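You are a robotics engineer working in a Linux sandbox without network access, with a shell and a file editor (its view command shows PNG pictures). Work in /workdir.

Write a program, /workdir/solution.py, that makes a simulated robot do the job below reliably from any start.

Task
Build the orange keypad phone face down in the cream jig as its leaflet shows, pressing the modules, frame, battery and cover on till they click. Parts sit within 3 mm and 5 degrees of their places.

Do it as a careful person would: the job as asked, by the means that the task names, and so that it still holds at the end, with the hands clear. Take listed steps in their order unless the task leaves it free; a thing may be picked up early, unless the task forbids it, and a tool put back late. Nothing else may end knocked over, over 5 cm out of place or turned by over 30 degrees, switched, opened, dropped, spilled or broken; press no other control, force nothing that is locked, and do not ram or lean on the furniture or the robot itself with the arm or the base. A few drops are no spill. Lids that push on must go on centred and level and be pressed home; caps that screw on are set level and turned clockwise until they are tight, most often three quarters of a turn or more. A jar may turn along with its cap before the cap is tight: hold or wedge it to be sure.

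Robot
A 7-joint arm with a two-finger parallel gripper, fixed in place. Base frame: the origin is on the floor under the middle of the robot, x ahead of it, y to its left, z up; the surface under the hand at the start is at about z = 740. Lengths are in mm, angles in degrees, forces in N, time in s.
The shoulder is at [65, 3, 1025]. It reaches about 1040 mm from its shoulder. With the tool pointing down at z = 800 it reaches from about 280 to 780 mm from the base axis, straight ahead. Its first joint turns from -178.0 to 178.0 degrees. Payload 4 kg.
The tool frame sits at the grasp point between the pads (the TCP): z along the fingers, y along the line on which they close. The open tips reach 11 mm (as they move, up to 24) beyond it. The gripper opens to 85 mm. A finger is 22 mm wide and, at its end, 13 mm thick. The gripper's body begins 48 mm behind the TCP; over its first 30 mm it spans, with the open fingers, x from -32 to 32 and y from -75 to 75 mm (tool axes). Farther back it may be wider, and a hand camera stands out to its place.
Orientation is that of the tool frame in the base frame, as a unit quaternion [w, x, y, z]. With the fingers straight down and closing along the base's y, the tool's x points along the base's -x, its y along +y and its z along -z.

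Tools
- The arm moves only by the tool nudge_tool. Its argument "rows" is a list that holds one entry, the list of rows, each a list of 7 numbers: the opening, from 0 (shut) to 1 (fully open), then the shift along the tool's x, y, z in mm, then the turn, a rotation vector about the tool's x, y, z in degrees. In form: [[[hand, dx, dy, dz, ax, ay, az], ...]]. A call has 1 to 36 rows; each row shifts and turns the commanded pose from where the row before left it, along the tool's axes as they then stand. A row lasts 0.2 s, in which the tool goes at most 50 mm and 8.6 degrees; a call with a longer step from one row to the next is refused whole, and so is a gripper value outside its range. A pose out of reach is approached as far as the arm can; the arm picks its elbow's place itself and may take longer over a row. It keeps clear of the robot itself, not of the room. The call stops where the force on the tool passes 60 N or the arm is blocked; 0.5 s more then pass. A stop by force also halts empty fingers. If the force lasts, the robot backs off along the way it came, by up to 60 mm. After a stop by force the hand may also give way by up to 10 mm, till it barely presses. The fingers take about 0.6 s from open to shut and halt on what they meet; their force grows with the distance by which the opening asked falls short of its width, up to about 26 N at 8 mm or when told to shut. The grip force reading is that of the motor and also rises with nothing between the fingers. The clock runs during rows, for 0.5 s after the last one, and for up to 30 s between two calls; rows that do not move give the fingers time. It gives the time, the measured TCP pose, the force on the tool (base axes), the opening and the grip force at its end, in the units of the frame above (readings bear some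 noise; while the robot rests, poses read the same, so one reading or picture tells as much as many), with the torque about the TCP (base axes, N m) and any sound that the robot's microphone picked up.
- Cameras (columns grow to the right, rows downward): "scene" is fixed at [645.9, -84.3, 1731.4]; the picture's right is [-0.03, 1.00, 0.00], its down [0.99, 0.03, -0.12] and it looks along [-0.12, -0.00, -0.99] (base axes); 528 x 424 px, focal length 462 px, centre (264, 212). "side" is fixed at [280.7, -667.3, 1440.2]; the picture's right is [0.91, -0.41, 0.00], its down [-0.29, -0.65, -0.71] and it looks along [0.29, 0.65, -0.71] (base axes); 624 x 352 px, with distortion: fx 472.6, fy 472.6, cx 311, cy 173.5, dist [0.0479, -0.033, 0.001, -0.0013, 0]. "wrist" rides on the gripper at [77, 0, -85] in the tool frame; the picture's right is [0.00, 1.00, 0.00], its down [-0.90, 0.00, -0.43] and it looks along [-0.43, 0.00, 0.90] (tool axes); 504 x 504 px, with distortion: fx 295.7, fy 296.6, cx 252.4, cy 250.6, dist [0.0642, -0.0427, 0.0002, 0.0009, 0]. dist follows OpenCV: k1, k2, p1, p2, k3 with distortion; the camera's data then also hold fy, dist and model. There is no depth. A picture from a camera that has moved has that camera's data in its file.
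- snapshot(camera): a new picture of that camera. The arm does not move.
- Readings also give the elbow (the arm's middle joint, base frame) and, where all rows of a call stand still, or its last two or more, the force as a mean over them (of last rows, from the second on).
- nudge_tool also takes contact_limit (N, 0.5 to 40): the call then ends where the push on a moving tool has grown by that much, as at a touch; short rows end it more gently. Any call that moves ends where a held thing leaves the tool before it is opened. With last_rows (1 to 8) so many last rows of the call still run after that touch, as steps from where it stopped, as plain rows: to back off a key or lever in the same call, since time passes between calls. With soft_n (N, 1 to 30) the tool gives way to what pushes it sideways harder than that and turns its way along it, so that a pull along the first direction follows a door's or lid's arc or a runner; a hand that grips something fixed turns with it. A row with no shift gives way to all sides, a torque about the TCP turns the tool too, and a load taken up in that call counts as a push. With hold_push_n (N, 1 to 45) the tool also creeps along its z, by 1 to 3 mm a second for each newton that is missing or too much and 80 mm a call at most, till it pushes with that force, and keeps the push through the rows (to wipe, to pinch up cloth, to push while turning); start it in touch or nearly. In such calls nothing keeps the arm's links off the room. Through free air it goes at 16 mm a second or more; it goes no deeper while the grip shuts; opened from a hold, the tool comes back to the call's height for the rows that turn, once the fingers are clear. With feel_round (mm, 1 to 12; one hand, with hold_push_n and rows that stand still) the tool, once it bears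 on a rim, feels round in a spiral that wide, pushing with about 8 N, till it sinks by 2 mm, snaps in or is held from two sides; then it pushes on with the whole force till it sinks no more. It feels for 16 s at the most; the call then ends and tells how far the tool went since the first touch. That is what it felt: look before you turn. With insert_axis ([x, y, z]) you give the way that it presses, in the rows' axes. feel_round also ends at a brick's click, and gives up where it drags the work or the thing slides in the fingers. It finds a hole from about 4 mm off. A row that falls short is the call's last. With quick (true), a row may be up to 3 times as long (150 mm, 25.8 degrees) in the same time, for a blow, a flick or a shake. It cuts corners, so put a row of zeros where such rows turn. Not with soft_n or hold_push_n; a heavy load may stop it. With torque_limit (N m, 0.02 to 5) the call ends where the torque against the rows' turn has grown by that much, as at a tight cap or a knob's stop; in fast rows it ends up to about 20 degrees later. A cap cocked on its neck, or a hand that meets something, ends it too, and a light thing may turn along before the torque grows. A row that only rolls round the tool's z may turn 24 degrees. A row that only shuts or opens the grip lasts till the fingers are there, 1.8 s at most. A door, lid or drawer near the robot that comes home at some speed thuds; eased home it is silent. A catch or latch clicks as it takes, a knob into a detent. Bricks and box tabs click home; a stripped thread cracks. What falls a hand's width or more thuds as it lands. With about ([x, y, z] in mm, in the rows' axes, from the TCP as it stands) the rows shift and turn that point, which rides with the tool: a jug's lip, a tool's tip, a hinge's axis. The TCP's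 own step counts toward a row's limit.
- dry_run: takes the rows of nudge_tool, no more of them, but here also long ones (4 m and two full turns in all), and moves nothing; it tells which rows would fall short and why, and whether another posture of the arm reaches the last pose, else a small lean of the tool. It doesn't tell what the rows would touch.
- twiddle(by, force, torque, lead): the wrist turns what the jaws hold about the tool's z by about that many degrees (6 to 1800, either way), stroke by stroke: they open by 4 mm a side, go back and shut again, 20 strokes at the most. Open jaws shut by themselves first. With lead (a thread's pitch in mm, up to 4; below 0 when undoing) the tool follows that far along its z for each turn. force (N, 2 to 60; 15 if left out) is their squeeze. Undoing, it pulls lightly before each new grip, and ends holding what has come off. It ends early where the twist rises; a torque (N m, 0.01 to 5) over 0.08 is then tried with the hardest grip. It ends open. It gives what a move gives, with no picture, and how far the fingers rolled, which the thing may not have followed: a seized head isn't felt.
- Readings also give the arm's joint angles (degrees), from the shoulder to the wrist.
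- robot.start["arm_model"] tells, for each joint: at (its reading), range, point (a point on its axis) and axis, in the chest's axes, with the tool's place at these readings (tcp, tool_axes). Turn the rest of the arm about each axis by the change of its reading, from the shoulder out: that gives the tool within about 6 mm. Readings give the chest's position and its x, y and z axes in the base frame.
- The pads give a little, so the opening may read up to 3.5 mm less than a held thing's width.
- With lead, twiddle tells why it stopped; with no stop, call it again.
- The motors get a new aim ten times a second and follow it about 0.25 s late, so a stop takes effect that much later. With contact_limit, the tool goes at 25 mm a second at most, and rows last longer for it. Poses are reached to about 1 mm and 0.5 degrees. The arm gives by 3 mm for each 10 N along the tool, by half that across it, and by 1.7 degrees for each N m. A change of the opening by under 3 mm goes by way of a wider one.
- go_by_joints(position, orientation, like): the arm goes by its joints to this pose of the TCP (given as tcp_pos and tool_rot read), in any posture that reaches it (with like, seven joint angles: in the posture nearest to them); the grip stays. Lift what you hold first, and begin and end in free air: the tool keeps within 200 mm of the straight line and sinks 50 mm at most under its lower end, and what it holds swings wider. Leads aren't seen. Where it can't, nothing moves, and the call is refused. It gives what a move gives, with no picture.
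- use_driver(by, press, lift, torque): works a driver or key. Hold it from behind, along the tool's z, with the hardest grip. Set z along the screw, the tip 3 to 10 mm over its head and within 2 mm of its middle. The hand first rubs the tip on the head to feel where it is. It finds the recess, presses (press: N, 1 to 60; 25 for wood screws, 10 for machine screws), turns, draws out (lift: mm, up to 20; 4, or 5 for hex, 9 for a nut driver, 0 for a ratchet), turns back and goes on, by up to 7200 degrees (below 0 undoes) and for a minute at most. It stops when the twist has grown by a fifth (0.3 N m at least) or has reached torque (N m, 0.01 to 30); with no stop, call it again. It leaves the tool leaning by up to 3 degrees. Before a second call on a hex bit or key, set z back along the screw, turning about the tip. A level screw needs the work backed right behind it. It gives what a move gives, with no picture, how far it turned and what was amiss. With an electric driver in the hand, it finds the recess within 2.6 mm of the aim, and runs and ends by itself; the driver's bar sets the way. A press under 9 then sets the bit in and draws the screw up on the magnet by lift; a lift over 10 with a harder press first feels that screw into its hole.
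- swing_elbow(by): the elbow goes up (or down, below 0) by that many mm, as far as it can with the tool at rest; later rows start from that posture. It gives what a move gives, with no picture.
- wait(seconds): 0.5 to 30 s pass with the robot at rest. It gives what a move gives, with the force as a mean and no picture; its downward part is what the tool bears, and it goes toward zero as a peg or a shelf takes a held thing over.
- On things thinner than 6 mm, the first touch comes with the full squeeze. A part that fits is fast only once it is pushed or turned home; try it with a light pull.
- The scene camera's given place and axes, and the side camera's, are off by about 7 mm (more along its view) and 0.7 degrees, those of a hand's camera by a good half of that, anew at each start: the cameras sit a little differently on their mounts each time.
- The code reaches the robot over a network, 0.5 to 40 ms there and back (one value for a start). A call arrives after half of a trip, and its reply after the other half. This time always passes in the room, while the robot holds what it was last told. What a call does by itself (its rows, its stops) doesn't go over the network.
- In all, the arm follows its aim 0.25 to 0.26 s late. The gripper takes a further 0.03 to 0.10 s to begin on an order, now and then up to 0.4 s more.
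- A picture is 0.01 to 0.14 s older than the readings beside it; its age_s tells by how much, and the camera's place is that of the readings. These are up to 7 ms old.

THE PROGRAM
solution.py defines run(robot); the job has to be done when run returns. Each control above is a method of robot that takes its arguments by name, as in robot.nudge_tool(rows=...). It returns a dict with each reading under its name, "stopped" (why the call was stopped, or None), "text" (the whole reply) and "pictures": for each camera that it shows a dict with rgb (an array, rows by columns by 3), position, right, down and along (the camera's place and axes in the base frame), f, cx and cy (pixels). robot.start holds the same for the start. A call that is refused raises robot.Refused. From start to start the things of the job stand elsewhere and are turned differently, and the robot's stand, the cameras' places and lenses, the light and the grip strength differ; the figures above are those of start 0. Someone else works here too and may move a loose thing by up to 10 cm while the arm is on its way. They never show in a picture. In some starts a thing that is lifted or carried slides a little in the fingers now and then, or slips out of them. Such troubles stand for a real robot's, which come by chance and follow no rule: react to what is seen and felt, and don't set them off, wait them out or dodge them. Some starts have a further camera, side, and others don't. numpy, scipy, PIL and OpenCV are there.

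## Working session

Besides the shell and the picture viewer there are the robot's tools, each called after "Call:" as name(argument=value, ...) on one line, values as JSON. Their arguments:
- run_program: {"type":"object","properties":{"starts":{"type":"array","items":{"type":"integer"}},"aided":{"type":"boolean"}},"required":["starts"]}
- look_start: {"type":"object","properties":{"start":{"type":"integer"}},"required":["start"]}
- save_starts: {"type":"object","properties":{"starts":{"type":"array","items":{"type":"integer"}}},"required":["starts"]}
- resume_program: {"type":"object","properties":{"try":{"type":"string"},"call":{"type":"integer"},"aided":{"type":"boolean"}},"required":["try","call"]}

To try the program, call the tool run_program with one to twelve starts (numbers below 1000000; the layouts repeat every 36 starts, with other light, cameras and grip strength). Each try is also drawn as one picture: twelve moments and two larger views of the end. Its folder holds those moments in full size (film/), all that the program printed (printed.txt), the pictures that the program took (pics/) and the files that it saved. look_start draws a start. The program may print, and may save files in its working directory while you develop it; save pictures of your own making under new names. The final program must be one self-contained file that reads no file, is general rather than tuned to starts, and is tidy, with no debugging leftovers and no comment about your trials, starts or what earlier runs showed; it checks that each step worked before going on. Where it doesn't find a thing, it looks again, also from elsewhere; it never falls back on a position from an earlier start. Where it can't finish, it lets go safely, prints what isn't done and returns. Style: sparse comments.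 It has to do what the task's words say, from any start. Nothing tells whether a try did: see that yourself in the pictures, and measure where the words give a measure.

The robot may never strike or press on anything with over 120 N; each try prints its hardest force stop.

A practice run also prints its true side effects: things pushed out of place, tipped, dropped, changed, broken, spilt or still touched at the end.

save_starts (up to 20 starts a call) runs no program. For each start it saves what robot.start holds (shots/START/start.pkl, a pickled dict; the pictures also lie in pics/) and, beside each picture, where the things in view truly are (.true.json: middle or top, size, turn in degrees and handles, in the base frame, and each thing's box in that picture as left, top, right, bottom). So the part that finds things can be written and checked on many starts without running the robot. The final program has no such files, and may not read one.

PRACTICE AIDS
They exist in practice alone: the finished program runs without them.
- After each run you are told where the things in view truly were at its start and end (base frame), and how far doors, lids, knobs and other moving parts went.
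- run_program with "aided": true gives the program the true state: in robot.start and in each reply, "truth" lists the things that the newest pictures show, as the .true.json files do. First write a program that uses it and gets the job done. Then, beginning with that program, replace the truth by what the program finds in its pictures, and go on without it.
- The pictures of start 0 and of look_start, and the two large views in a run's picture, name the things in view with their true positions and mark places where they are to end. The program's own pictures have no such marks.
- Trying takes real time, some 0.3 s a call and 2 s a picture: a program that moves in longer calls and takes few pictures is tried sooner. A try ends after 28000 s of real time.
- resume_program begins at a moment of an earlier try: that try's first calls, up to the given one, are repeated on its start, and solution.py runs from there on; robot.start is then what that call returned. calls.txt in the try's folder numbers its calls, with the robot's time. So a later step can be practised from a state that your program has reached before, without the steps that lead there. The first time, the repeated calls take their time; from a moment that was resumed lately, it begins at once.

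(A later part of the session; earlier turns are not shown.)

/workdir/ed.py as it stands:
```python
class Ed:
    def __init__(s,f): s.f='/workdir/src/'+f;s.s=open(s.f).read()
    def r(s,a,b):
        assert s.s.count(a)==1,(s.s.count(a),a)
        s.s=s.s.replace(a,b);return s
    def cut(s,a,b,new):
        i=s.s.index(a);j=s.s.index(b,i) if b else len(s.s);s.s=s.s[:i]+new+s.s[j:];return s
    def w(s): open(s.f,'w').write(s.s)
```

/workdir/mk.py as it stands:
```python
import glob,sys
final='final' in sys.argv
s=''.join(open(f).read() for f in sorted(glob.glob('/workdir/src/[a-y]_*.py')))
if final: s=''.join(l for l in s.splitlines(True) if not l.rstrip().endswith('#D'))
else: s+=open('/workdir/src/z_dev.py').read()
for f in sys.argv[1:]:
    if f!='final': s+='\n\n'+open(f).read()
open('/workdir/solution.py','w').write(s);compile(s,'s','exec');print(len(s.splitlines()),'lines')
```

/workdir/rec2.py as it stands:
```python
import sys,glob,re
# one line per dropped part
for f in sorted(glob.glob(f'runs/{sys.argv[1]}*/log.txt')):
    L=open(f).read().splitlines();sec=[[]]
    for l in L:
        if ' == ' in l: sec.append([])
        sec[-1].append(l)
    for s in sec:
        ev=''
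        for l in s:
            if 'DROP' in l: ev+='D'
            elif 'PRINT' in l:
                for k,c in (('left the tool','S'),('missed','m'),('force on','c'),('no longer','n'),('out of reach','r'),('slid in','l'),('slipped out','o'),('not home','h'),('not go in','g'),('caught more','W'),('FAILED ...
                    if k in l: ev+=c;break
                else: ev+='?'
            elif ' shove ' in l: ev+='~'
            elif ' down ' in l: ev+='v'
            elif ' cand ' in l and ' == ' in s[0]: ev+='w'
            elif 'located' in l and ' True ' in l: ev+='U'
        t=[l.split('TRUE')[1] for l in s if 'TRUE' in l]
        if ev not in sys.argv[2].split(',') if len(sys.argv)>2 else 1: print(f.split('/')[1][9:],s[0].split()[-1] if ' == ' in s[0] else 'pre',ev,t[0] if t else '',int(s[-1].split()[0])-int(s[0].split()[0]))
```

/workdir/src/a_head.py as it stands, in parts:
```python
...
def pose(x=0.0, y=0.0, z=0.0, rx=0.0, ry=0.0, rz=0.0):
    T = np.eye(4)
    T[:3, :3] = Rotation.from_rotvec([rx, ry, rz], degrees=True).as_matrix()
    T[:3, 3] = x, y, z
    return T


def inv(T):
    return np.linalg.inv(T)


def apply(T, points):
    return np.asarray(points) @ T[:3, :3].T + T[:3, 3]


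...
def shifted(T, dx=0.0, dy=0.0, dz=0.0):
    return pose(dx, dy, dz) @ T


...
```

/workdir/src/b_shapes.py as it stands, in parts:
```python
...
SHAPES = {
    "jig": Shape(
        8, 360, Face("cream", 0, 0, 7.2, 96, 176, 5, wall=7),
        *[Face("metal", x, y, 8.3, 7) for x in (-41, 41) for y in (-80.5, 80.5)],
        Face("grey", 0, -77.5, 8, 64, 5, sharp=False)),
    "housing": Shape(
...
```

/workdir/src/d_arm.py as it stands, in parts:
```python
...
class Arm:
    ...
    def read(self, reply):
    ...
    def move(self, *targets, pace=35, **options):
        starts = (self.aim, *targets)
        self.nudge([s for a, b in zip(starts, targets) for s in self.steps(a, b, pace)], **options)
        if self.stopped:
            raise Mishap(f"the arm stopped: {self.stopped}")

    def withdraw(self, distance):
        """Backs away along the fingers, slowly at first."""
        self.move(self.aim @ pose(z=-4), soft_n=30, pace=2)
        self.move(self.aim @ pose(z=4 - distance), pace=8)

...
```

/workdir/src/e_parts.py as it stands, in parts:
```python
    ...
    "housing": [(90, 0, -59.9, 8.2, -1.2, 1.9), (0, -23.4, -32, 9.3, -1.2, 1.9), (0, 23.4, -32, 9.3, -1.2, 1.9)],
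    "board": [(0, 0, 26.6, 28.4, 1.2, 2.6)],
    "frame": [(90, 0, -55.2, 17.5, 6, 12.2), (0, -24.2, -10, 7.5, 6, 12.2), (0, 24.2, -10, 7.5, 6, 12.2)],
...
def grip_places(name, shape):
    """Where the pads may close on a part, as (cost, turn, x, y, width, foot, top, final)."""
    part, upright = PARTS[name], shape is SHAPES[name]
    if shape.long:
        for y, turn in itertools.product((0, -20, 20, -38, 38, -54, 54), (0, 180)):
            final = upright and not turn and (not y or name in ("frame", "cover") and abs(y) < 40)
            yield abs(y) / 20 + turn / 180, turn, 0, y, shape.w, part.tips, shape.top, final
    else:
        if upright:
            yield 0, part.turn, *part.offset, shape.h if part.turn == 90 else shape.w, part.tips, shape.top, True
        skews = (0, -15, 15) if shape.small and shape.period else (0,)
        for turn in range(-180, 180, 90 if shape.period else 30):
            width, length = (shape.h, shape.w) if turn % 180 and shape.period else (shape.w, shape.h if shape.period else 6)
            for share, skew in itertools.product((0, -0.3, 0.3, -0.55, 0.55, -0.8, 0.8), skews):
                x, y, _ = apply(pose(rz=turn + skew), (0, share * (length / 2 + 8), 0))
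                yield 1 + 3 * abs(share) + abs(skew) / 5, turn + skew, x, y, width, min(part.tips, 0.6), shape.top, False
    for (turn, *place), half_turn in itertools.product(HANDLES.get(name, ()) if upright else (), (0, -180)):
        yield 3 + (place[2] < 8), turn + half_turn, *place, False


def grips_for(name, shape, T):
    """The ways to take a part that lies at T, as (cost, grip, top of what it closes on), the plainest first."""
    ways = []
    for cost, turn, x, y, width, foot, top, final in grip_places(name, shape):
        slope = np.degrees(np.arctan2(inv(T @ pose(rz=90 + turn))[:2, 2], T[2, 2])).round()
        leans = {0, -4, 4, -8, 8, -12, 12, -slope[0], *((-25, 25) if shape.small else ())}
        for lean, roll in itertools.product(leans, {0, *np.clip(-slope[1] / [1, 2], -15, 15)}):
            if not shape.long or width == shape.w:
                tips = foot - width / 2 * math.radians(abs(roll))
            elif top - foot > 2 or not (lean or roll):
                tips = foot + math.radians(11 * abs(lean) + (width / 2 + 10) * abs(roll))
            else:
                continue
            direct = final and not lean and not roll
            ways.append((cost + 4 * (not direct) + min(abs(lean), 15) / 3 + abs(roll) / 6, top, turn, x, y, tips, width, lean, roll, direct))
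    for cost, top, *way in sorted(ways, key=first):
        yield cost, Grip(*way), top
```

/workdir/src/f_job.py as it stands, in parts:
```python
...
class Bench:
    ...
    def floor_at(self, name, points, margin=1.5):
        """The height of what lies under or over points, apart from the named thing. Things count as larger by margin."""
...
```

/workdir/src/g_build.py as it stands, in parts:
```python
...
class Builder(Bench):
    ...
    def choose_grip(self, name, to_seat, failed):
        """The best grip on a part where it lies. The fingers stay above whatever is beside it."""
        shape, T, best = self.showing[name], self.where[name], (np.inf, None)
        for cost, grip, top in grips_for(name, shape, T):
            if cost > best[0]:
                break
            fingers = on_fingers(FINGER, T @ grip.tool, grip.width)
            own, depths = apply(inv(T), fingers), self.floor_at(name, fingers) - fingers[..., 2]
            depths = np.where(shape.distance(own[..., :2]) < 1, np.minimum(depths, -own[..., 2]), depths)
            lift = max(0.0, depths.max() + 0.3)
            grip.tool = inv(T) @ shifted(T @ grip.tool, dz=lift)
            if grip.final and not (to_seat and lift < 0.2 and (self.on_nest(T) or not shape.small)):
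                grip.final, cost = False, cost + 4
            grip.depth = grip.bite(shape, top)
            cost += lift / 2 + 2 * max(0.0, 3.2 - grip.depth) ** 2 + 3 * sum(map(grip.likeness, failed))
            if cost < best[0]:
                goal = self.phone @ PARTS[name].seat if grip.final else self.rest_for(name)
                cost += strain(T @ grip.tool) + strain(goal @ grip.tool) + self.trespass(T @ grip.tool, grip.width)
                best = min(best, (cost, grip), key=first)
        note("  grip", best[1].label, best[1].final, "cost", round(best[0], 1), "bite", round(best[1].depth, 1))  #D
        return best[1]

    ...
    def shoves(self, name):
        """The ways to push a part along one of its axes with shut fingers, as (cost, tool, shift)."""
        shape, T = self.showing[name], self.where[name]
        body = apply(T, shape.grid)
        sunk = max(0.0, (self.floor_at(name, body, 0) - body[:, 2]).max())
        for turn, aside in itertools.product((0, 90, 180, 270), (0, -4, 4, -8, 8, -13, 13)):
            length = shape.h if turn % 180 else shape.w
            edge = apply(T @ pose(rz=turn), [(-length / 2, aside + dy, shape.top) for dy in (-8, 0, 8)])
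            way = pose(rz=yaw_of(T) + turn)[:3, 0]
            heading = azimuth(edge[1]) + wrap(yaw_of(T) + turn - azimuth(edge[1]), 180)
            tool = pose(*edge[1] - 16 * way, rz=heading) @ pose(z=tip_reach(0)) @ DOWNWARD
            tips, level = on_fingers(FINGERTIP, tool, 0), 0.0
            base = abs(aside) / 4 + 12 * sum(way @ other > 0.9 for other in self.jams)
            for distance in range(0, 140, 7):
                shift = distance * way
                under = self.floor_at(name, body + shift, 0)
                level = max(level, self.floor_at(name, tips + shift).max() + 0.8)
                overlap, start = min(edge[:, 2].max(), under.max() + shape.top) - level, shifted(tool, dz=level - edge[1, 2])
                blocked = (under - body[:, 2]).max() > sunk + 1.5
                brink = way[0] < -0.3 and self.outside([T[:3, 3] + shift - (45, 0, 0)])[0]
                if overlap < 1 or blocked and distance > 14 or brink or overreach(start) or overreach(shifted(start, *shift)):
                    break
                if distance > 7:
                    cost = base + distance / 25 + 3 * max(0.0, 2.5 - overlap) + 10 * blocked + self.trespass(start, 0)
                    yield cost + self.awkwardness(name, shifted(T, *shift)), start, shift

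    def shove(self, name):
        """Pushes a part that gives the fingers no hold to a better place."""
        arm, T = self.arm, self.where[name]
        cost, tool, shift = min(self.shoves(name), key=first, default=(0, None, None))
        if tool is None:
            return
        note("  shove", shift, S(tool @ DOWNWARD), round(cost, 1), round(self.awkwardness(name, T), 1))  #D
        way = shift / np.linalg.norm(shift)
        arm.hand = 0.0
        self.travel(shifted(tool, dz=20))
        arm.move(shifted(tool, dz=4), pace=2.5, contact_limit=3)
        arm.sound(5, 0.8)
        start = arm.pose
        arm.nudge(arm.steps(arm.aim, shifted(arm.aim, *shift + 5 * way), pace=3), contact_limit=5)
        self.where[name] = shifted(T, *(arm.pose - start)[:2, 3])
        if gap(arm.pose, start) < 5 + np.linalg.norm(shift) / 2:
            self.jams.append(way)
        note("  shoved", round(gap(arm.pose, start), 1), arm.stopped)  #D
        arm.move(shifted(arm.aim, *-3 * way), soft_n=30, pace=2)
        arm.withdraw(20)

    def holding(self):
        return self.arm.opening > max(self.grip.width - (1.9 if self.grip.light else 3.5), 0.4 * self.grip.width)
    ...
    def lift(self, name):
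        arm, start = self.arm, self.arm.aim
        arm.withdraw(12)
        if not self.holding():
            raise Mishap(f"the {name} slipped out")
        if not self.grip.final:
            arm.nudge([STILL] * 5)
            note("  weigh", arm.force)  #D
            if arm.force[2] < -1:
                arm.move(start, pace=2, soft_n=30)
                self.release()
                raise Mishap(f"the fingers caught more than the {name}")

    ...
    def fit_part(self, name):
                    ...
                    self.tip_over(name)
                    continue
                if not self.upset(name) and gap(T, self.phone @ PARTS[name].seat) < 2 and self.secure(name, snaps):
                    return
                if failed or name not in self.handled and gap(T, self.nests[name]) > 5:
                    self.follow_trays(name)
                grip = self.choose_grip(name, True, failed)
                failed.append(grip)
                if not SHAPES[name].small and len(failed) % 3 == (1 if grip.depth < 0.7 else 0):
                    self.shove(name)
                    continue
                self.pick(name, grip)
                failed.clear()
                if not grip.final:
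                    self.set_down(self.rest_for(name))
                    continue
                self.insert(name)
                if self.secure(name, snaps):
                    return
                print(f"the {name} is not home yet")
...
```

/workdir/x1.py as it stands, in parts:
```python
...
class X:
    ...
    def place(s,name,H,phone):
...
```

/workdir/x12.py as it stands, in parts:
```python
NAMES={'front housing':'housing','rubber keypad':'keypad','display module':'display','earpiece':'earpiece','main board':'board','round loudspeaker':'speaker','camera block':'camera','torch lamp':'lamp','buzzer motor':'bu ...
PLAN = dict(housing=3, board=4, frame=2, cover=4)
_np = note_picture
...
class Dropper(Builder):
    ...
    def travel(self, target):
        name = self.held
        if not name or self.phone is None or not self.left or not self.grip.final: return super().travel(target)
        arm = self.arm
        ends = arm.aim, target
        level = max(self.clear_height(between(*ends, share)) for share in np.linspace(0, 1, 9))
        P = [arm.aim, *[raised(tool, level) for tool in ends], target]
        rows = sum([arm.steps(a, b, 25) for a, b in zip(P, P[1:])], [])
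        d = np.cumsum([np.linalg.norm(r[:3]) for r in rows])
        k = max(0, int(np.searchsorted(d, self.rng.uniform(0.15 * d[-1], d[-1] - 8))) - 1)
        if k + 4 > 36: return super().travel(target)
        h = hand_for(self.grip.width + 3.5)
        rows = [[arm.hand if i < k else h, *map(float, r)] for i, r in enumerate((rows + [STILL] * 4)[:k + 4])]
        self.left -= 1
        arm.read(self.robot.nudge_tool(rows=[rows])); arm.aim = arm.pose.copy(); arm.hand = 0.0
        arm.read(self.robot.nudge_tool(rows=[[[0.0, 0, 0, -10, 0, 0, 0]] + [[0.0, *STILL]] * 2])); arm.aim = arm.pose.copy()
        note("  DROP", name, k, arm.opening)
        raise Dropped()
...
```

```bash
cd /workdir; python rec2.py 035 ''; awk '/== board/,/== speaker/' runs/035_start7/log.txt | grep -E "TRUE|grip|shove|PRINT|shut|tray moved|DROP" | cut -c1-130 | head -90
```

```text
33 pre v  [682.0, 285.0, 755.0] -81.0 3 [745.0, 766.0] 58
33 housing DvDD  [529.0, 233.0, 756.0] -82.0 12 [745.0, 767.0] 131
33 board DDvDmoS~mm~mvDSm~ov  [537.0, 169.0, 754.0] -82.0 0 [752.0, 755.0] 496
33 frame DvD  [682.0, 285.0, 755.0] -81.0 3 [745.0, 766.0] 153
33 cover mDmm~vDDmDmm~cc~  [694.0, 191.0, 753.0] -82.0 1 [749.0, 757.0] 403
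35 pre v  [703.0, 237.0, 755.0] -89.0 3 [745.0, 766.0] 61
35 housing DDvDm  [542.0, 226.0, 757.0] -89.0 0 [752.0, 762.0] 175
35 board DoSvDvDvDv  [544.0, 137.0, 754.0] -91.0 0 [752.0, 755.0] 269
35 frame DvD  [703.0, 237.0, 755.0] -89.0 3 [745.0, 766.0] 129
35 cover DDmDDcm~  [696.0, 134.0, 753.0] -88.0 5 [747.0, 760.0] 225
6 pre v  [659.0, 235.0, 755.0] -90.0 3 [745.0, 766.0] 61
6 housing DvDD  [508.0, 87.0, 748.0] -89.0 7 [740.0, 757.0] 164
6 board DDvDDhh  [497.0, 143.0, 754.0] -91.0 0 [752.0, 755.0] 323
6 frame DDv  [659.0, 235.0, 755.0] -90.0 3 [745.0, 766.0] 127
6 cover D~r~~DvDvD~mm~mm~mm~v  [594.0, 70.0, 742.0] -89.0 0 [740.0, 744.0] 520
7 pre v  [765.0, 208.0, 755.0] -85.0 3 [745.0, 766.0] 58
7 housing DovDvD  [610.0, 167.0, 756.0] -86.0 12 [745.0, 766.0] 205
7 board DDSm~~mm~mm~mm~mm~mm~m FAIL  [612.0, 101.0, 754.0] -87.0 0 [752.0, 755.0] 509
7 frame DD  [765.0, 208.0, 755.0] -85.0 3 [745.0, 766.0] 87
7 cover DmDvD~vD~m~~mm~m~mmmmmm~mm~m FAIL  [725.0, 69.0, 753.0] -87.0 2 [750.0, 757.0] 661
 290 p044   grip (0, 0.0, 0.0, -1.2, 50.6, 0.0, 0.0) True cost 2.0 bite 2.2
 296 p045   shut 50.6 [ 0.01 -0.01  0.05] [-0.51  0.3  -0.35]
 300 p045   DROP board 6 0.0
 308 p047   TRUE [612.0, 101.0, 754.0] -87.0 0 [752.0, 755.0]
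 308 p047   grip (0, 0.0, 0.0, -1.2, 50.6, 0.0, 0.0) True cost 2.0 bite 2.2
 314 p048   shut 50.5 [0.08 0.05 0.2 ] [-0.29 -0.26 -0.35]
 318 p048   DROP board 10 0.0
 326 p050   TRUE [653.0, 35.0, 749.0] -89.0 16 [740.0, 758.0]
 326 p050   grip (0, 0.0, 26.6, 1.2, 28.4, 0.0, 0.0) False cost 13.5 bite 1.4
 341 p051   shut 27.6 [-0.21  0.24  1.82] [-0.43  0.49  0.06]
 342 p051 PRINT the arm stopped: stopped in row 3: the held thing left the tool; the commanded pose is now the measured one
 350 p053   TRUE [653.0, 35.0, 749.0] -89.0 16 [740.0, 758.0]
 353 p054   tray moved (-0.00 -0.14 0.00 | 0.0 0.0 -0.01) 0.89
 353 p054   grip (0, 0.0, 26.6, 1.2, 28.4, 0.0, 0.0) False cost 21.0 bite 1.2
 366 p055   shut 26.4 [0.14 0.38 1.88] [-0.08 -0.86 -1.04]
 369 p055 PRINT the grip on the board missed
 377 p057   TRUE [652.0, 35.0, 749.0] -89.0 16 [740.0, 757.0]
 380 p058   tray moved (-0.19 -0.09 0.00 | 0.0 0.0 -0.04) 0.92
 380 p058   grip (0, 0.0, 26.6, 1.2, 28.4, 0.0, 0.0) False cost 27.0 bite 1.2
 380 p058   shove [14.    0.28  0.  ] (577.68 33.60 771.99 | -0.0 -0.0 1.16) 38.8 37.6
 385 p058   shoved 18.5 None
 394 p060   TRUE [666.0, 39.0, 748.0] -86.0 13 [740.0, 756.0]
 397 p061   tray moved (0.09 0.28 0.00 | 0.0 0.0 0.01) 0.85
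 397 p061   grip (0, 0.0, 0.0, -1.2, 50.6, 0.0, 0.0) False cost 28.6 bite 0.0
 397 p061   shove [13.96  1.03  0.  ] (590.98 33.07 771.99 | -0.0 -0.0 4.22) 38.6 37.6
 402 p061   shoved 19.2 None
 411 p063   TRUE [679.0, 40.0, 748.0] -85.0 13 [740.0, 756.0]
 414 p064   tray moved (0.10 -0.09 0.00 | 0.0 0.0 -0.01) 0.92
 414 p064   grip (0, 0.0, -20.0, -1.2, 50.6, 0.0, 0.0) False cost 29.6 bite 0.0
 425 p065   shut 47.3 [ 0.04 -0.08  0.3 ] [0.41 0.7  0.83]
 428 p065 PRINT the grip on the board missed
 436 p067   TRUE [679.0, 40.0, 748.0] -85.0 13 [740.0, 756.0]
 439 p068   tray moved (0.03 -0.02 0.00 | 0.0 0.0 -0.00) 0.9
 439 p068   grip (0, 0.0, -38.0, -1.2, 50.6, 0.0, 0.0) False cost 30.4 bite 0.0
 450 p069   shut 47.5 [-0.07  0.22  0.55] [-0.02  0.96  1.35]
 453 p069 PRINT the grip on the board missed
 461 p071   TRUE [679.0, 40.0, 748.0] -85.0 13 [740.0, 756.0]
 464 p072   tray moved (-0.09 0.16 0.00 | 0.0 0.0 -0.01) 0.92
 464 p072   grip (0, 0.0, -54.0, -1.2, 50.6, 0.0, 0.0) False cost 31.0 bite 0.0
 464 p072   shove [-13.95  -1.19   0.  ] (754.02 46.34 764.79 | -0.0 -0.0 4.86) 38.4 37.9
 469 p072   shoved 17.8 None
 478 p074   TRUE [666.0, 39.0, 748.0] -85.0 13 [740.0, 756.0]
 481 p075   tray moved (0.21 -0.08 0.00 | 0.0 0.0 0.01) 0.85
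 481 p075   grip (0, 0.0, 38.0, -1.2, 50.6, 0.0, 0.0) False cost 30.8 bite 0.0
 496 p076   shut 47.2 [ 0.09 -0.09  0.09] [ 0.28 -0.13  0.9 ]
 499 p076 PRINT the grip on the board missed
 507 p078   TRUE [666.0, 39.0, 748.0] -85.0 13 [740.0, 756.0]
 510 p079   tray moved (-0.33 -0.07 0.00 | 0.0 0.0 0.01) 0.87
 510 p079   grip (0, 0.0, 0.0, -4.1, 50.6, 0.0, 6.5) False cost 32.2 bite 0.0
 523 p080   shut 47.9 [ 0.15 -0.56  2.27] [ 0.87  1.17 -3.67]
 526 p080 PRINT the grip on the board missed
 534 p082   TRUE [666.0, 39.0, 748.0] -85.0 13 [740.0, 756.0]
 537 p083   tray moved (0.44 0.10 0.00 | 0.0 0.0 -0.01) 0.73
 537 p083   grip (0, 0.0, -20.0, -4.1, 50.6, 0.0, 6.5) False cost 33.0 bite 0.0
 537 p083   shove [13.95  1.15  0.  ] (591.33 33.26 771.99 | -0.0 -0.0 4.71) 38.2 37.7
 542 p083   shoved 18.8 None
 551 p085   TRUE [677.0, 40.0, 748.0] -85.0 13 [740.0, 756.0]
 554 p086   tray moved (-0.54 -0.06 0.00 | 0.0 0.0 0.00) 0.94
 554 p086   grip (0, 0.0, 26.6, 1.2, 28.4, 0.0, 0.0) False cost 31.5 bite 1.4
 568 p087   shut 26.2 [0.09 0.82 1.23] [ 0.35  1.11 -0.98]
 571 p087 PRINT the grip on the board missed
 579 p089   TRUE [677.0, 39.0, 748.0] -86.0 13 [740.0, 756.0]
 582 p090   tray moved (0.20 -0.10 0.00 | 0.0 0.0 -0.01) 0.89
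 582 p090   grip (0, 0.0, 54.0, -1.2, 50.6, 0.0, 0.0) False cost 31.9 bite 0.0
 597 p091   shut 47.6 [-0.45  0.27  1.67] [-1.5   0.05  1.38]
 600 p091 PRINT the grip on the board missed
 608 p093   TRUE [677.0, 39.0, 748.0] -86.0 13 [740.0, 756.0]
 611 p094   tray moved (0.07 0.06 0.00 | 0.0 0.0 0.01) 0.84
 611 p094   grip (0, 0.0, 20.0, -4.1, 50.6, 8.0, 6.5) False cost 33.6 bite 0.0
 611 p094   shove [13.96  1.06  0.  ] (602.56 33.76 771.99 | -0.0 0.0 4.36) 38.6 37.9
 616 p094   shoved 18.6 None
 625 p096   TRUE [691.0, 41.0, 748.0] -85.0 14 [740.0, 756.0]
 628 p097   tray moved (0.07 0.04 0.00 | 0.0 0.0 -0.01) 0.93
 628 p097   grip (0, 0.0, -38.0, -4.3, 50.6, 0.0, 7.0) False cost 34.5 bite 0.0
 640 p098   shut 48.3 [ 0.42 -0.76  2.32] [-0.6   0.54 -3.48]
 643 p098 PRINT the grip on the board missed
 651 p100   TRUE [691.0, 41.0, 748.0] -85.0 13 [740.0, 756.0]
 654 p101   tray moved (0.05 -0.18 0.00 | 0.0 0.0 -0.00) 0.9
 654 p101   grip (0, 0.0, -54.0, -4.3, 50.6, 0.0, 7.0) False cost 34.9 bite 0.0
 666 p102   shut 47.6 [ 0.54 -0.36  0.82] [0.69 0.13 0.3 ]
 669 p102 PRINT the grip on the board missed
 677 p104   TRUE [691.0, 41.0, 748.0] -85.0 14 [740.0, 756.0]
 681 p105   tray moved (0.01 0.25 0.00 | 0.0 0.0 0.02) 0.91
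 681 p105   grip (0, 0.0, 54.0, -7.4, 50.6, 0.0, 14.0) False cost 36.9 bite 0.0
 681 p105   shove [-13.95  -1.16   0.  ] (765.57 47.74 764.79 | -0.0 0.0 4.76) 38.4 37.8
 686 p105   shoved 19.1 None
 696 p107   TRUE [678.0, 40.0, 748.0] -86.0 13 [740.0, 756.0]
 699 p108   tray moved (-0.38 0.29 0.00 | 0.0 0.0 -0.01) 0.83
 699 p108   grip (0, 0.0, 38.0, -4.3, 50.6, 0.0, 7.0) False cost 34.6 bite 0.0
 718 p109   shut 47.3 [ 0.31 -0.94  1.87] [-0.26 -0.51 -0.3 ]
```

```bash
cd /workdir && awk '/== cover/,0' runs/035_start6/log.txt | grep -E "TRUE|grip |shove|PRINT|shut|DROP" | cut -c1-118 | awk '!/TRUE/ || $0!=p {print} {p=$0}' | tail -42; awk '/== board/,/== speaker/' runs/035_start6/log.txt | grep -E "TRUE|grip |push6|inspect|press|PRINT|DROP" | cut -c1-118 | tail -24
```

```text
 940 p125   grip (0, 0.0, -20.0, 0.8, 56.0, 0.0, 0.0) False cost 31.6 bite 0.0
 950 p126   shut 52.8 [0.14 0.08 0.24] [-0.11 -0.05  0.7 ]
 953 p126 PRINT the grip on the cover missed
 961 p128   TRUE [528.0, 49.0, 747.0] -90.0 10 [740.0, 754.0]
 964 p129   grip (0, 0.0, 20.0, 0.8, 56.0, 0.0, 0.0) False cost 31.7 bite 0.0
 973 p130   shut 52.8 [-0.17 -0.21 -0.04] [0.62 0.12 0.09]
 976 p130 PRINT the grip on the cover missed
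 984 p132   TRUE [528.0, 49.0, 747.0] -90.0 10 [740.0, 754.0]
 987 p133   grip (0, 0.0, -38.0, 0.8, 56.0, 0.0, 0.0) False cost 32.3 bite 0.0
 987 p133   shove [-70.     0.24   0.  ] (607.93 49.38 764.80 | -0.0 0.0 -0.19) 6.4 35.6
 992 p133   shoved 31.6 stopped in row 14: the force on the tool changed by as much as was asked; the commanded pose n
1001 p135   TRUE [501.0, 52.0, 747.0] -90.0 10 [740.0, 754.0]
1004 p136   grip (0, 0.0, 38.0, 0.8, 56.0, 0.0, 0.0) False cost 33.1 bite 0.0
1016 p137   shut 53.0 [-0.17 -0.23  0.14] [ 0.09 -0.34  0.58]
1019 p137 PRINT the grip on the cover missed
1027 p139   TRUE [501.0, 52.0, 747.0] -90.0 10 [740.0, 754.0]
1030 p140   grip (0, 0.0, -54.0, 0.8, 56.0, 0.0, 0.0) False cost 33.5 bite 0.0
1044 p141   shut 52.8 [0.08 0.24 0.03] [-0.2  -0.7   1.36]
1047 p141 PRINT the grip on the cover missed
1055 p143   TRUE [501.0, 52.0, 747.0] -90.0 10 [740.0, 754.0]
1058 p144   grip (0, 0.0, 54.0, 0.8, 56.0, 0.0, 0.0) False cost 33.9 bite 0.0
1058 p144   shove [-42.    -0.19   0.  ] (581.52 52.55 764.80 | -0.0 0.0 0.26) 17.3 35.6
1063 p144   shoved 6.3 stopped in row 5: the force on the tool changed by as much as was asked; the commanded pose now
1072 p146   TRUE [501.0, 52.0, 747.0] -90.0 10 [740.0, 754.0]
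1075 p147   grip (0, 0.0, 0.0, 0.8, 56.0, 0.0, 0.0) False cost 36.8 bite 0.0
1085 p148   shut 52.9 [-0.08 -0.26  0.15] [0.36 0.03 0.2 ]
1088 p148 PRINT the grip on the cover missed
1096 p150   TRUE [501.0, 52.0, 747.0] -90.0 10 [740.0, 754.0]
1099 p151   grip (0, 0.0, -20.0, 0.8, 56.0, 0.0, 0.0) False cost 38.0 bite 0.0
1108 p152   shut 52.5 [0.15 0.06 0.02] [-0.66  0.36 -0.02]
1111 p152 PRINT the grip on the cover missed
1119 p154   TRUE [501.0, 52.0, 747.0] -90.0 10 [740.0, 754.0]
1122 p155   grip (0, 0.0, 20.0, 0.8, 56.0, 0.0, 0.0) False cost 38.2 bite 0.0
1122 p155   shove [70.    0.27  0.  ] (421.57 51.90 764.80 | -0.0 -0.0 0.22) 18.4 35.6
1127 p155   shoved 74.4 None
1136 p157   TRUE [571.0, 58.0, 746.0] -90.0 8 [740.0, 753.0]
1139 p158   grip (0, 0.0, 54.0, -3.6, 56.0, 0.0, 9.0) False cost 11.2 bite 3.4
1149 p159   shut 56.0 [-0.23  2.73  0.46] [ 0.15 -0.15 -0.72]
1168 p161   TRUE [488.0, 242.0, 751.0] -86.0 0 [749.0, 753.0]
1168 p161   grip (0, 0.0, 0.0, 0.8, 56.0, 0.0, 0.0) True cost 0.8 bite 2.8
1176 p162   shut 55.8 [-0.16 -0.14  0.1 ] [-0.35  0.51 -0.38]
1216 p164 PRINT built
 414 p058   push6 (-0.38 -0.12 0.10 | -0.0 -0.1 0.05) [-0.86  0.22  5.42] 0
 422 p059   inspect (-0.20 -0.25 0.00 | 0.0 0.0 -0.21) 0.7 0.58
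 425 p059   press 4 0.9 [-0.62  0.1   4.16] 0
 432 p060   inspect (-0.05 0.07 0.00 | 0.0 0.0 -0.02) 0.76 0.58
 432 p060 PRINT the board is not home yet
 438 p062   TRUE [515.0, -15.0, 757.0] -90.0 2 [753.0, 760.0]
 441 p063   inspect (0.19 0.12 0.00 | 0.0 0.0 -0.02) 0.74 0.58
 444 p063   press 4 0.8 [-0.46 -0.04  4.07] 0
 451 p064   inspect (-0.20 -0.06 0.00 | 0.0 0.0 -0.00) 0.75 0.58
 451 p064   grip (0, 0.0, 0.0, -1.2, 50.6, 0.0, 0.0) True cost 2.0 bite 2.2
 492 p066   push6 (0.08 0.01 -0.20 | 0.0 -0.1 -0.41) [-1.05 -0.03  5.65] 0
 500 p067   inspect (0.06 -0.10 0.00 | 0.0 0.0 -0.32) 0.74 0.58
 503 p067   press 4 0.6 [-0.69  0.29  4.22] 0
 510 p068   inspect (-0.06 0.01 0.00 | 0.0 0.0 -0.03) 0.75 0.58
 510 p068 PRINT the board is not home yet
 516 p070   TRUE [515.0, -15.0, 757.0] -91.0 2 [754.0, 760.0]
 519 p071   inspect (0.30 -0.02 0.00 | 0.0 0.0 0.07) 0.74 0.58
 522 p071   press 4 0.9 [-0.87 -0.13  4.11] 0
 529 p072   inspect (-0.43 0.07 0.00 | 0.0 0.0 -0.06) 0.74 0.58
 529 p072   grip (0, 0.0, 0.0, -1.2, 50.6, 0.0, 0.0) True cost 2.0 bite 2.2
 551 p074   push6 (0.35 0.33 -0.20 | 0.0 -0.2 -0.06) [-0.91  0.11  5.19] 0
 559 p075   inspect (0.49 -0.50 0.00 | 0.0 0.0 -0.12) 0.76 0.58
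 562 p075   press 4 0.5 [-0.5  -0.25  4.34] 0
 569 p076   inspect (0.01 0.39 0.00 | 0.0 0.0 -0.01) 0.74 0.58
```

```bash
cd /workdir && python - <<'E'
from ed import Ed
e=Ed('e_parts.py')
e.r('''    "board": [(0, 0, 26.6, 28.4, 1.2, 2.6)],''','''    "board": [(0, -5.5, 26.6, 39.5, 1.2, 2.6), (0, 5.5, 26.6, 39.5, 1.2, 2.6), (0, 0, 26.6, 28.4, 1.2, 2.6)],''')
e.r('''        yield 3 + (place[2] < 8), turn + half_turn, *place, False''','''        yield 3 + 2 * (place[2] < 8 or name == "board" and not place[0]), turn + half_turn, *place, False''')
e.cut('''        leans = {0, -4''','''            direct = final''','''        leans = {0, -4, 4, -8, 8, -12, 12, -slope[0], *((-25, 25) if shape.small else ())}
        rolls = {0, *np.clip(-slope[1] / [1, 2], -15, 15)}
        within = shape.long and width < shape.w
        if within and top - foot < 2:
            leans, rolls, within = {0}, {3 * np.sign(x * math.cos(math.radians(turn)))}, False
        for lean, roll in itertools.product(leans, rolls):
            tips = foot + math.radians(11 * abs(lean) + (width / 2 + 10) * abs(roll) if within else -width / 2 * abs(roll))
''')
e.w()
e=Ed('g_build.py')
e.r('''            cost += lift / 2 + 2 * max(0.0, 3.2 - grip.depth) ** 2 + 3 * sum(map(grip.likeness, failed))''','''            cost += lift / 2 + 2 * max(0.0, 3.2 - grip.depth) ** 2 + 20 * (grip.depth < 0.3) + 3 * sum(map(grip.likeness, failed))''')
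e.r('''        sunk = max(0.0, (self.floor_at(name, body, 0) - body[:, 2]).max())''','''        sunk = max(0.0, (self.floor_at(name, body, -3) - body[:, 2]).max())''')
e.r('''                under = self.floor_at(name, body + shift, 0)''','''                under = self.floor_at(name, body + shift, -3)''')
e.r('''        """Pushes a part that gives the fingers no hold to a better place."""''','''        """Pushes a part that gives the fingers no hold to a better place. Tells whether there was a way to."""''')
e.r('''        if tool is None:
            return
''','''        if tool is None:
            return False
''')
e.r('''        arm.move(shifted(arm.aim, *-3 * way), soft_n=30, pace=2)
        arm.withdraw(20)
''','''        arm.move(shifted(arm.aim, *-3 * way), soft_n=30, pace=2)
        arm.withdraw(20)
        return True
''')
e.r('''                if not SHAPES[name].small and len(failed) % 3 == (1 if grip.depth < 0.7 else 0):
                    self.shove(name)
                    continue
''','''                if not SHAPES[name].small and (len(failed) % 3 == 0 or grip.depth < 0.5 and len(failed) % 3 == 1) and self.shove(name):
                    continue
''')
e.r('''        arm, start = self.arm, self.arm.aim
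        arm.withdraw(12)
''','''        arm, start = self.arm, self.arm.aim
        arm.move(shifted(start, dz=4), soft_n=30, pace=2)
        arm.move(shifted(start, dz=12), pace=8)
''')
e.w()
E
python t11.py | tail -33 | head -20| cut -c1-120
python - <<'E'
s=open('/workdir/x12.py').read()
s=s.replace("PLAN = dict(housing=3, board=4, frame=2, cover=4)","PLAN = dict(housing=0, keypad=0, display=0, board=5)")
s=s.replace("""        k = max(0, int(np.searchsorted(d, self.rng.uniform(0.15 * d[-1], d[-1] - 8))) - 1)
""","""        Q = [arm.aim]
        for r in rows: Q.append(Q[-1] @ pose(*r))
        side = np.array([abs(apply(inv(self.phone), q[:3, 3])[0]) for q in Q[1:]])
        k = max(0, int(np.argmin(abs(side - self.rng.uniform(40, 70)))) - 1)
""")
open('/workdir/x14.py','w').write(s)
E
python mk.py x14.py
```

```text
== board (561.85 90.56 747.76 | -0.6 -16.7 -81.73)
  grip (0, 5.5, 26.6, 0.2, 39.5, 0.0, 3.0) False cost 14.0 bite 1.4
  grip (0, 5.5, 26.6, 0.2, 39.5, 0.0, 3.0) False cost 20.0 bite 1.4
  grip (0, 5.5, 26.6, 0.2, 39.5, 0.0, 3.0) False cost 26.0 bite 1.4
  t 0.6 0.6 now 38.2
   shove 19.3 (635.94 101.59 748.00 | -0.0 0.0 8.27) [-62.34  -9.06   0.  ]
   shove 19.6 (635.94 101.59 748.00 | -0.0 0.0 8.27) [-69.27 -10.07   0.  ]
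== board (571.20 98.30 745.60 | -1.4 -9.1 -80.33)
  grip (0, 5.5, 26.6, 0.2, 39.5, 0.0, 3.0) False cost 14.0 bite 1.4
  grip (0, 5.5, 26.6, 0.2, 39.5, 0.0, 3.0) False cost 20.0 bite 1.4
  grip (0, 5.5, 26.6, 0.2, 39.5, 0.0, 3.0) False cost 26.0 bite 1.4
  t 0.6 0.4 now 38.2
   shove 38.8 (645.03 110.96 740.80 | -0.0 -0.0 9.67) [-13.8   -2.35   0.  ]
   shove 39.1 (645.03 110.96 740.80 | -0.0 -0.0 9.67) [-20.7   -3.53   0.  ]
== board (725.00 45.00 740.00 | 0.0 0.0 -90.00)
  grip (0, 0.0, 0.0, -1.2, 50.6, 0.0, 0.0) False cost 16.3 bite 0.8
  grip (0, 0.0, -20.0, -1.2, 50.6, 0.0, 0.0) False cost 17.3 bite 0.8
  grip (0, 0.0, -38.0, -1.2, 50.6, 0.0, 0.0) False cost 18.2 bite 0.8
  t 0.2 0.1 now 12.3
== cover (571.00 102.00 744.00 | 0.0 -8.5 -82.00)
1633 lines
```

Call:
run_program(starts=[7,33,1,12], aided=true)

```text
start 7: the program ran to its end; ended at 1259 s after 787 calls; force stops 0; side effects: none; picture: runs/036_start7/film.png
truly, at the start (base frame, mm): front housing middle [603.0, 194.0, 757.0], turned -85.0 degrees; rubber keypad middle [586.0, -160.0, 755.0], turned -87.0 degrees; display module middle [585.0, -240.0, 754.0], turned -94.0 degrees; earpiece middle [721.0, -145.0, 754.0], turned -85.0 degrees; main board middle [610.0, 105.0, 754.0], turned -87.0 degrees; round loudspeaker middle [661.0, -160.0, 755.0], turned -90.0 degrees; camera block middle [751.0, -201.0, 756.0], turned -84.0 degrees; torch lamp middle [750.0, -253.0, 756.0], turned -90.0 degrees; buzzer motor middle [771.0, -146.0, 755.0], turned -95.0 degrees; middle frame middle [776.0, 252.0, 754.0], turned -80.0 degrees; block battery middle [670.0, -240.0, 757.0], turned -86.0 degrees; battery cover middle [770.0, 117.0, 754.0], turned -85.0 degrees; shell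 board middle [687.0, 156.0, 746.0], turned -85.0 degrees; module board middle [681.0, -200.0, 746.0], turned -90.0 degrees; port bung middle [571.0, 389.0, 757.0], turned -87.0 degrees
truly, at the end (base frame, mm): front housing middle [665.0, -15.0, 753.0], turned -90.0 degrees; rubber keypad middle [633.0, -16.0, 751.0], turned -90.0 degrees; display module middle [687.0, -15.0, 752.0], turned -90.0 degrees; earpiece middle [721.0, -145.0, 754.0], turned -85.0 degrees; main board middle [665.0, -16.0, 756.0], turned -90.0 degrees; round loudspeaker middle [661.0, -160.0, 755.0], turned -90.0 degrees; camera block middle [751.0, -201.0, 756.0], turned -84.0 degrees; torch lamp middle [750.0, -253.0, 756.0], turned -90.0 degrees; buzzer motor middle [771.0, -146.0, 755.0], turned -95.0 degrees; middle frame middle [761.0, 208.0, 756.0], turned -86.0 degrees; block battery middle [670.0, -240.0, 757.0], turned -86.0 degrees; battery cover middle [768.0, 119.0, 753.0], turned -86.0 degrees; shell board middle [686.0, 159.0, 746.0], turned -86.0 degrees; module board middle [681.0, -200.0, 746.0], turned -90.0 degrees; keypad phone leaflet middle [1005.0, -7.0, 873.0], turned -100.0 degrees; power bank sleeve middle [785.0, 345.0, 781.0], turned -87.0 degrees
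built

start 33: the program ran to its end; ended at 1053 s after 686 calls; force stops 0; side effects: none; picture: runs/036_start33/film.png
truly, at the start (base frame, mm): front housing middle [522.0, 258.0, 757.0], turned -81.0 degrees; rubber keypad middle [466.0, -120.0, 755.0], turned -74.0 degrees; display module middle [484.0, -198.0, 754.0], turned -81.0 degrees; earpiece middle [594.0, -74.0, 754.0], turned -72.0 degrees; main board middle [537.0, 169.0, 754.0], turned -83.0 degrees; round loudspeaker middle [539.0, -102.0, 755.0], turned -77.0 degrees; camera block middle [636.0, -121.0, 756.0], turned -71.0 degrees; torch lamp middle [647.0, -171.0, 756.0], turned -77.0 degrees; buzzer motor middle [642.0, -63.0, 755.0], turned -82.0 degrees; middle frame middle [551.0, 63.0, 756.0], turned -88.0 degrees; block battery middle [567.0, -178.0, 757.0], turned -73.0 degrees; battery cover middle [695.0, 195.0, 754.0], turned -81.0 degrees; push button middle [505.0, 405.0, 757.0], turned -90.0 degrees; port bung middle [471.0, 439.0, 757.0], turned -87.0 degrees; charge display middle [539.0, 443.0, 757.0], turned -94.0 degrees; shell board middle [609.0, 227.0, 746.0], turned -81.0 degrees
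truly, at the end (base frame, mm): front housing middle [565.0, 35.0, 753.0], turned -90.0 degrees; rubber keypad middle [533.0, 35.0, 751.0], turned -90.0 degrees; display module middle [588.0, 35.0, 752.0], turned -90.0 degrees; earpiece middle [594.0, -74.0, 754.0], turned -72.0 degrees; main board middle [566.0, 35.0, 756.0], turned -90.0 degrees; round loudspeaker middle [539.0, -102.0, 755.0], turned -77.0 degrees; camera block middle [636.0, -121.0, 756.0], turned -71.0 degrees; torch lamp middle [647.0, -171.0, 756.0], turned -77.0 degrees; buzzer motor middle [642.0, -63.0, 755.0], turned -82.0 degrees; middle frame middle [677.0, 287.0, 756.0], turned -80.0 degrees; block battery middle [567.0, -178.0, 757.0], turned -73.0 degrees; battery cover middle [695.0, 196.0, 753.0], turned -81.0 degrees; module board middle [567.0, -137.0, 746.0], turned -77.0 degrees; shell board middle [609.0, 227.0, 746.0], turned -81.0 degrees; power bank sleeve middle [685.0, 395.0, 781.0], turned -87.0 degrees; keypad phone leaflet middle [936.0, 120.0, 873.0], turned -77.0 degrees
built

start 1: the program ran to its end; ended at 823 s after 540 calls; force stops 0; side effects: none; picture: runs/036_start1/film.png
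truly, at the start (base frame, mm): front housing middle [535.0, 276.0, 757.0], turned -84.0 degrees; rubber keypad middle [484.0, -48.0, 755.0], turned -90.0 degrees; display module middle [480.0, -128.0, 754.0], turned -97.0 degrees; earpiece middle [620.0, -40.0, 754.0], turned -88.0 degrees; main board middle [544.0, 187.0, 754.0], turned -86.0 degrees; round loudspeaker middle [559.0, -52.0, 755.0], turned -93.0 degrees; camera block middle [647.0, -96.0, 756.0], turned -87.0 degrees; torch lamp middle [645.0, -148.0, 756.0], turned -93.0 degrees; buzzer motor middle [670.0, -42.0, 755.0], turned -98.0 degrees; middle frame middle [694.0, 292.0, 759.0], turned -84.0 degrees; block battery middle [565.0, -132.0, 757.0], turned -89.0 degrees; battery cover middle [703.0, 203.0, 754.0], turned -84.0 degrees; module board middle [577.0, -93.0, 746.0], turned -93.0 degrees; shell board middle [619.0, 240.0, 746.0], turned -84.0 degrees
truly, at the end (base frame, mm): front housing middle [565.0, 85.0, 753.0], turned -90.0 degrees; rubber keypad middle [534.0, 85.0, 751.0], turned -90.0 degrees; display module middle [587.0, 85.0, 752.0], turned -90.0 degrees; earpiece middle [620.0, -40.0, 754.0], turned -88.0 degrees; main board middle [566.0, 85.0, 756.0], turned -90.0 degrees; round loudspeaker middle [559.0, -52.0, 755.0], turned -93.0 degrees; camera block middle [647.0, -96.0, 756.0], turned -87.0 degrees; torch lamp middle [645.0, -148.0, 756.0], turned -93.0 degrees; buzzer motor middle [670.0, -42.0, 755.0], turned -98.0 degrees; middle frame middle [692.0, 292.0, 756.0], turned -84.0 degrees; block battery middle [565.0, -132.0, 757.0], turned -89.0 degrees; battery cover middle [703.0, 202.0, 754.0], turned -84.0 degrees; module board middle [577.0, -93.0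, 746.0], turned -93.0 degrees; shell board middle [619.0, 239.0, 746.0], turned -84.0 degrees; push button middle [505.0, 455.0, 757.0], turned -90.0 degrees; keypad phone leaflet middle [928.0, 73.0, 873.0], turned -91.0 degrees
built

start 12: the program ran to its end; ended at 962 s after 595 calls; force stops 0; side effects: none; picture: runs/036_start12/film.png
truly, at the start (base frame, mm): front housing middle [494.0, 229.0, 757.0], turned -87.0 degrees; rubber keypad middle [558.0, -152.0, 755.0], turned -92.0 degrees; display module middle [550.0, -232.0, 754.0], turned -99.0 degrees; earpiece middle [694.0, -150.0, 754.0], turned -90.0 degrees; main board middle [498.0, 139.0, 754.0], turned -89.0 degrees; round loudspeaker middle [632.0, -159.0, 755.0], turned -95.0 degrees; camera block middle [718.0, -207.0, 756.0], turned -89.0 degrees; torch lamp middle [714.0, -259.0, 756.0], turned -95.0 degrees; buzzer motor middle [743.0, -154.0, 755.0], turned -100.0 degrees; middle frame middle [532.0, -1.0, 757.0], turned 132.0 degrees; block battery middle [635.0, -240.0, 757.0], turned -91.0 degrees; battery cover middle [658.0, 147.0, 754.0], turned -87.0 degrees; module board middle [649.0, -201.0, 746.0], turned -95.0 degrees
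truly, at the end (base frame, mm): front housing middle [565.0, -15.0, 753.0], turned -90.0 degrees; rubber keypad middle [533.0, -15.0, 751.0], turned -90.0 degrees; display module middle [587.0, -15.0, 752.0], turned -90.0 degrees; earpiece middle [694.0, -150.0, 754.0], turned -90.0 degrees; main board middle [565.0, -15.0, 756.0], turned -90.0 degrees; round loudspeaker middle [632.0, -159.0, 755.0], turned -95.0 degrees; camera block middle [718.0, -207.0, 756.0], turned -89.0 degrees; torch lamp middle [714.0, -259.0, 756.0], turned -95.0 degrees; buzzer motor middle [743.0, -154.0, 755.0], turned -100.0 degrees; middle frame middle [651.0, 238.0, 756.0], turned -87.0 degrees; block battery middle [635.0, -240.0, 757.0], turned -91.0 degrees; battery cover middle [658.0, 147.0, 754.0], turned -87.0 degrees; shell board middle [576.0, 188.0, 746.0], turned -87.0 degrees; module board middle [649.0, -201.0, 746.0], turned -95.0 degrees; push button middle [505.0, 355.0, 757.0], turned -90.0 degrees; power bank sleeve middle [685.0, 345.0, 781.0], turned -87.0 degrees
built
```

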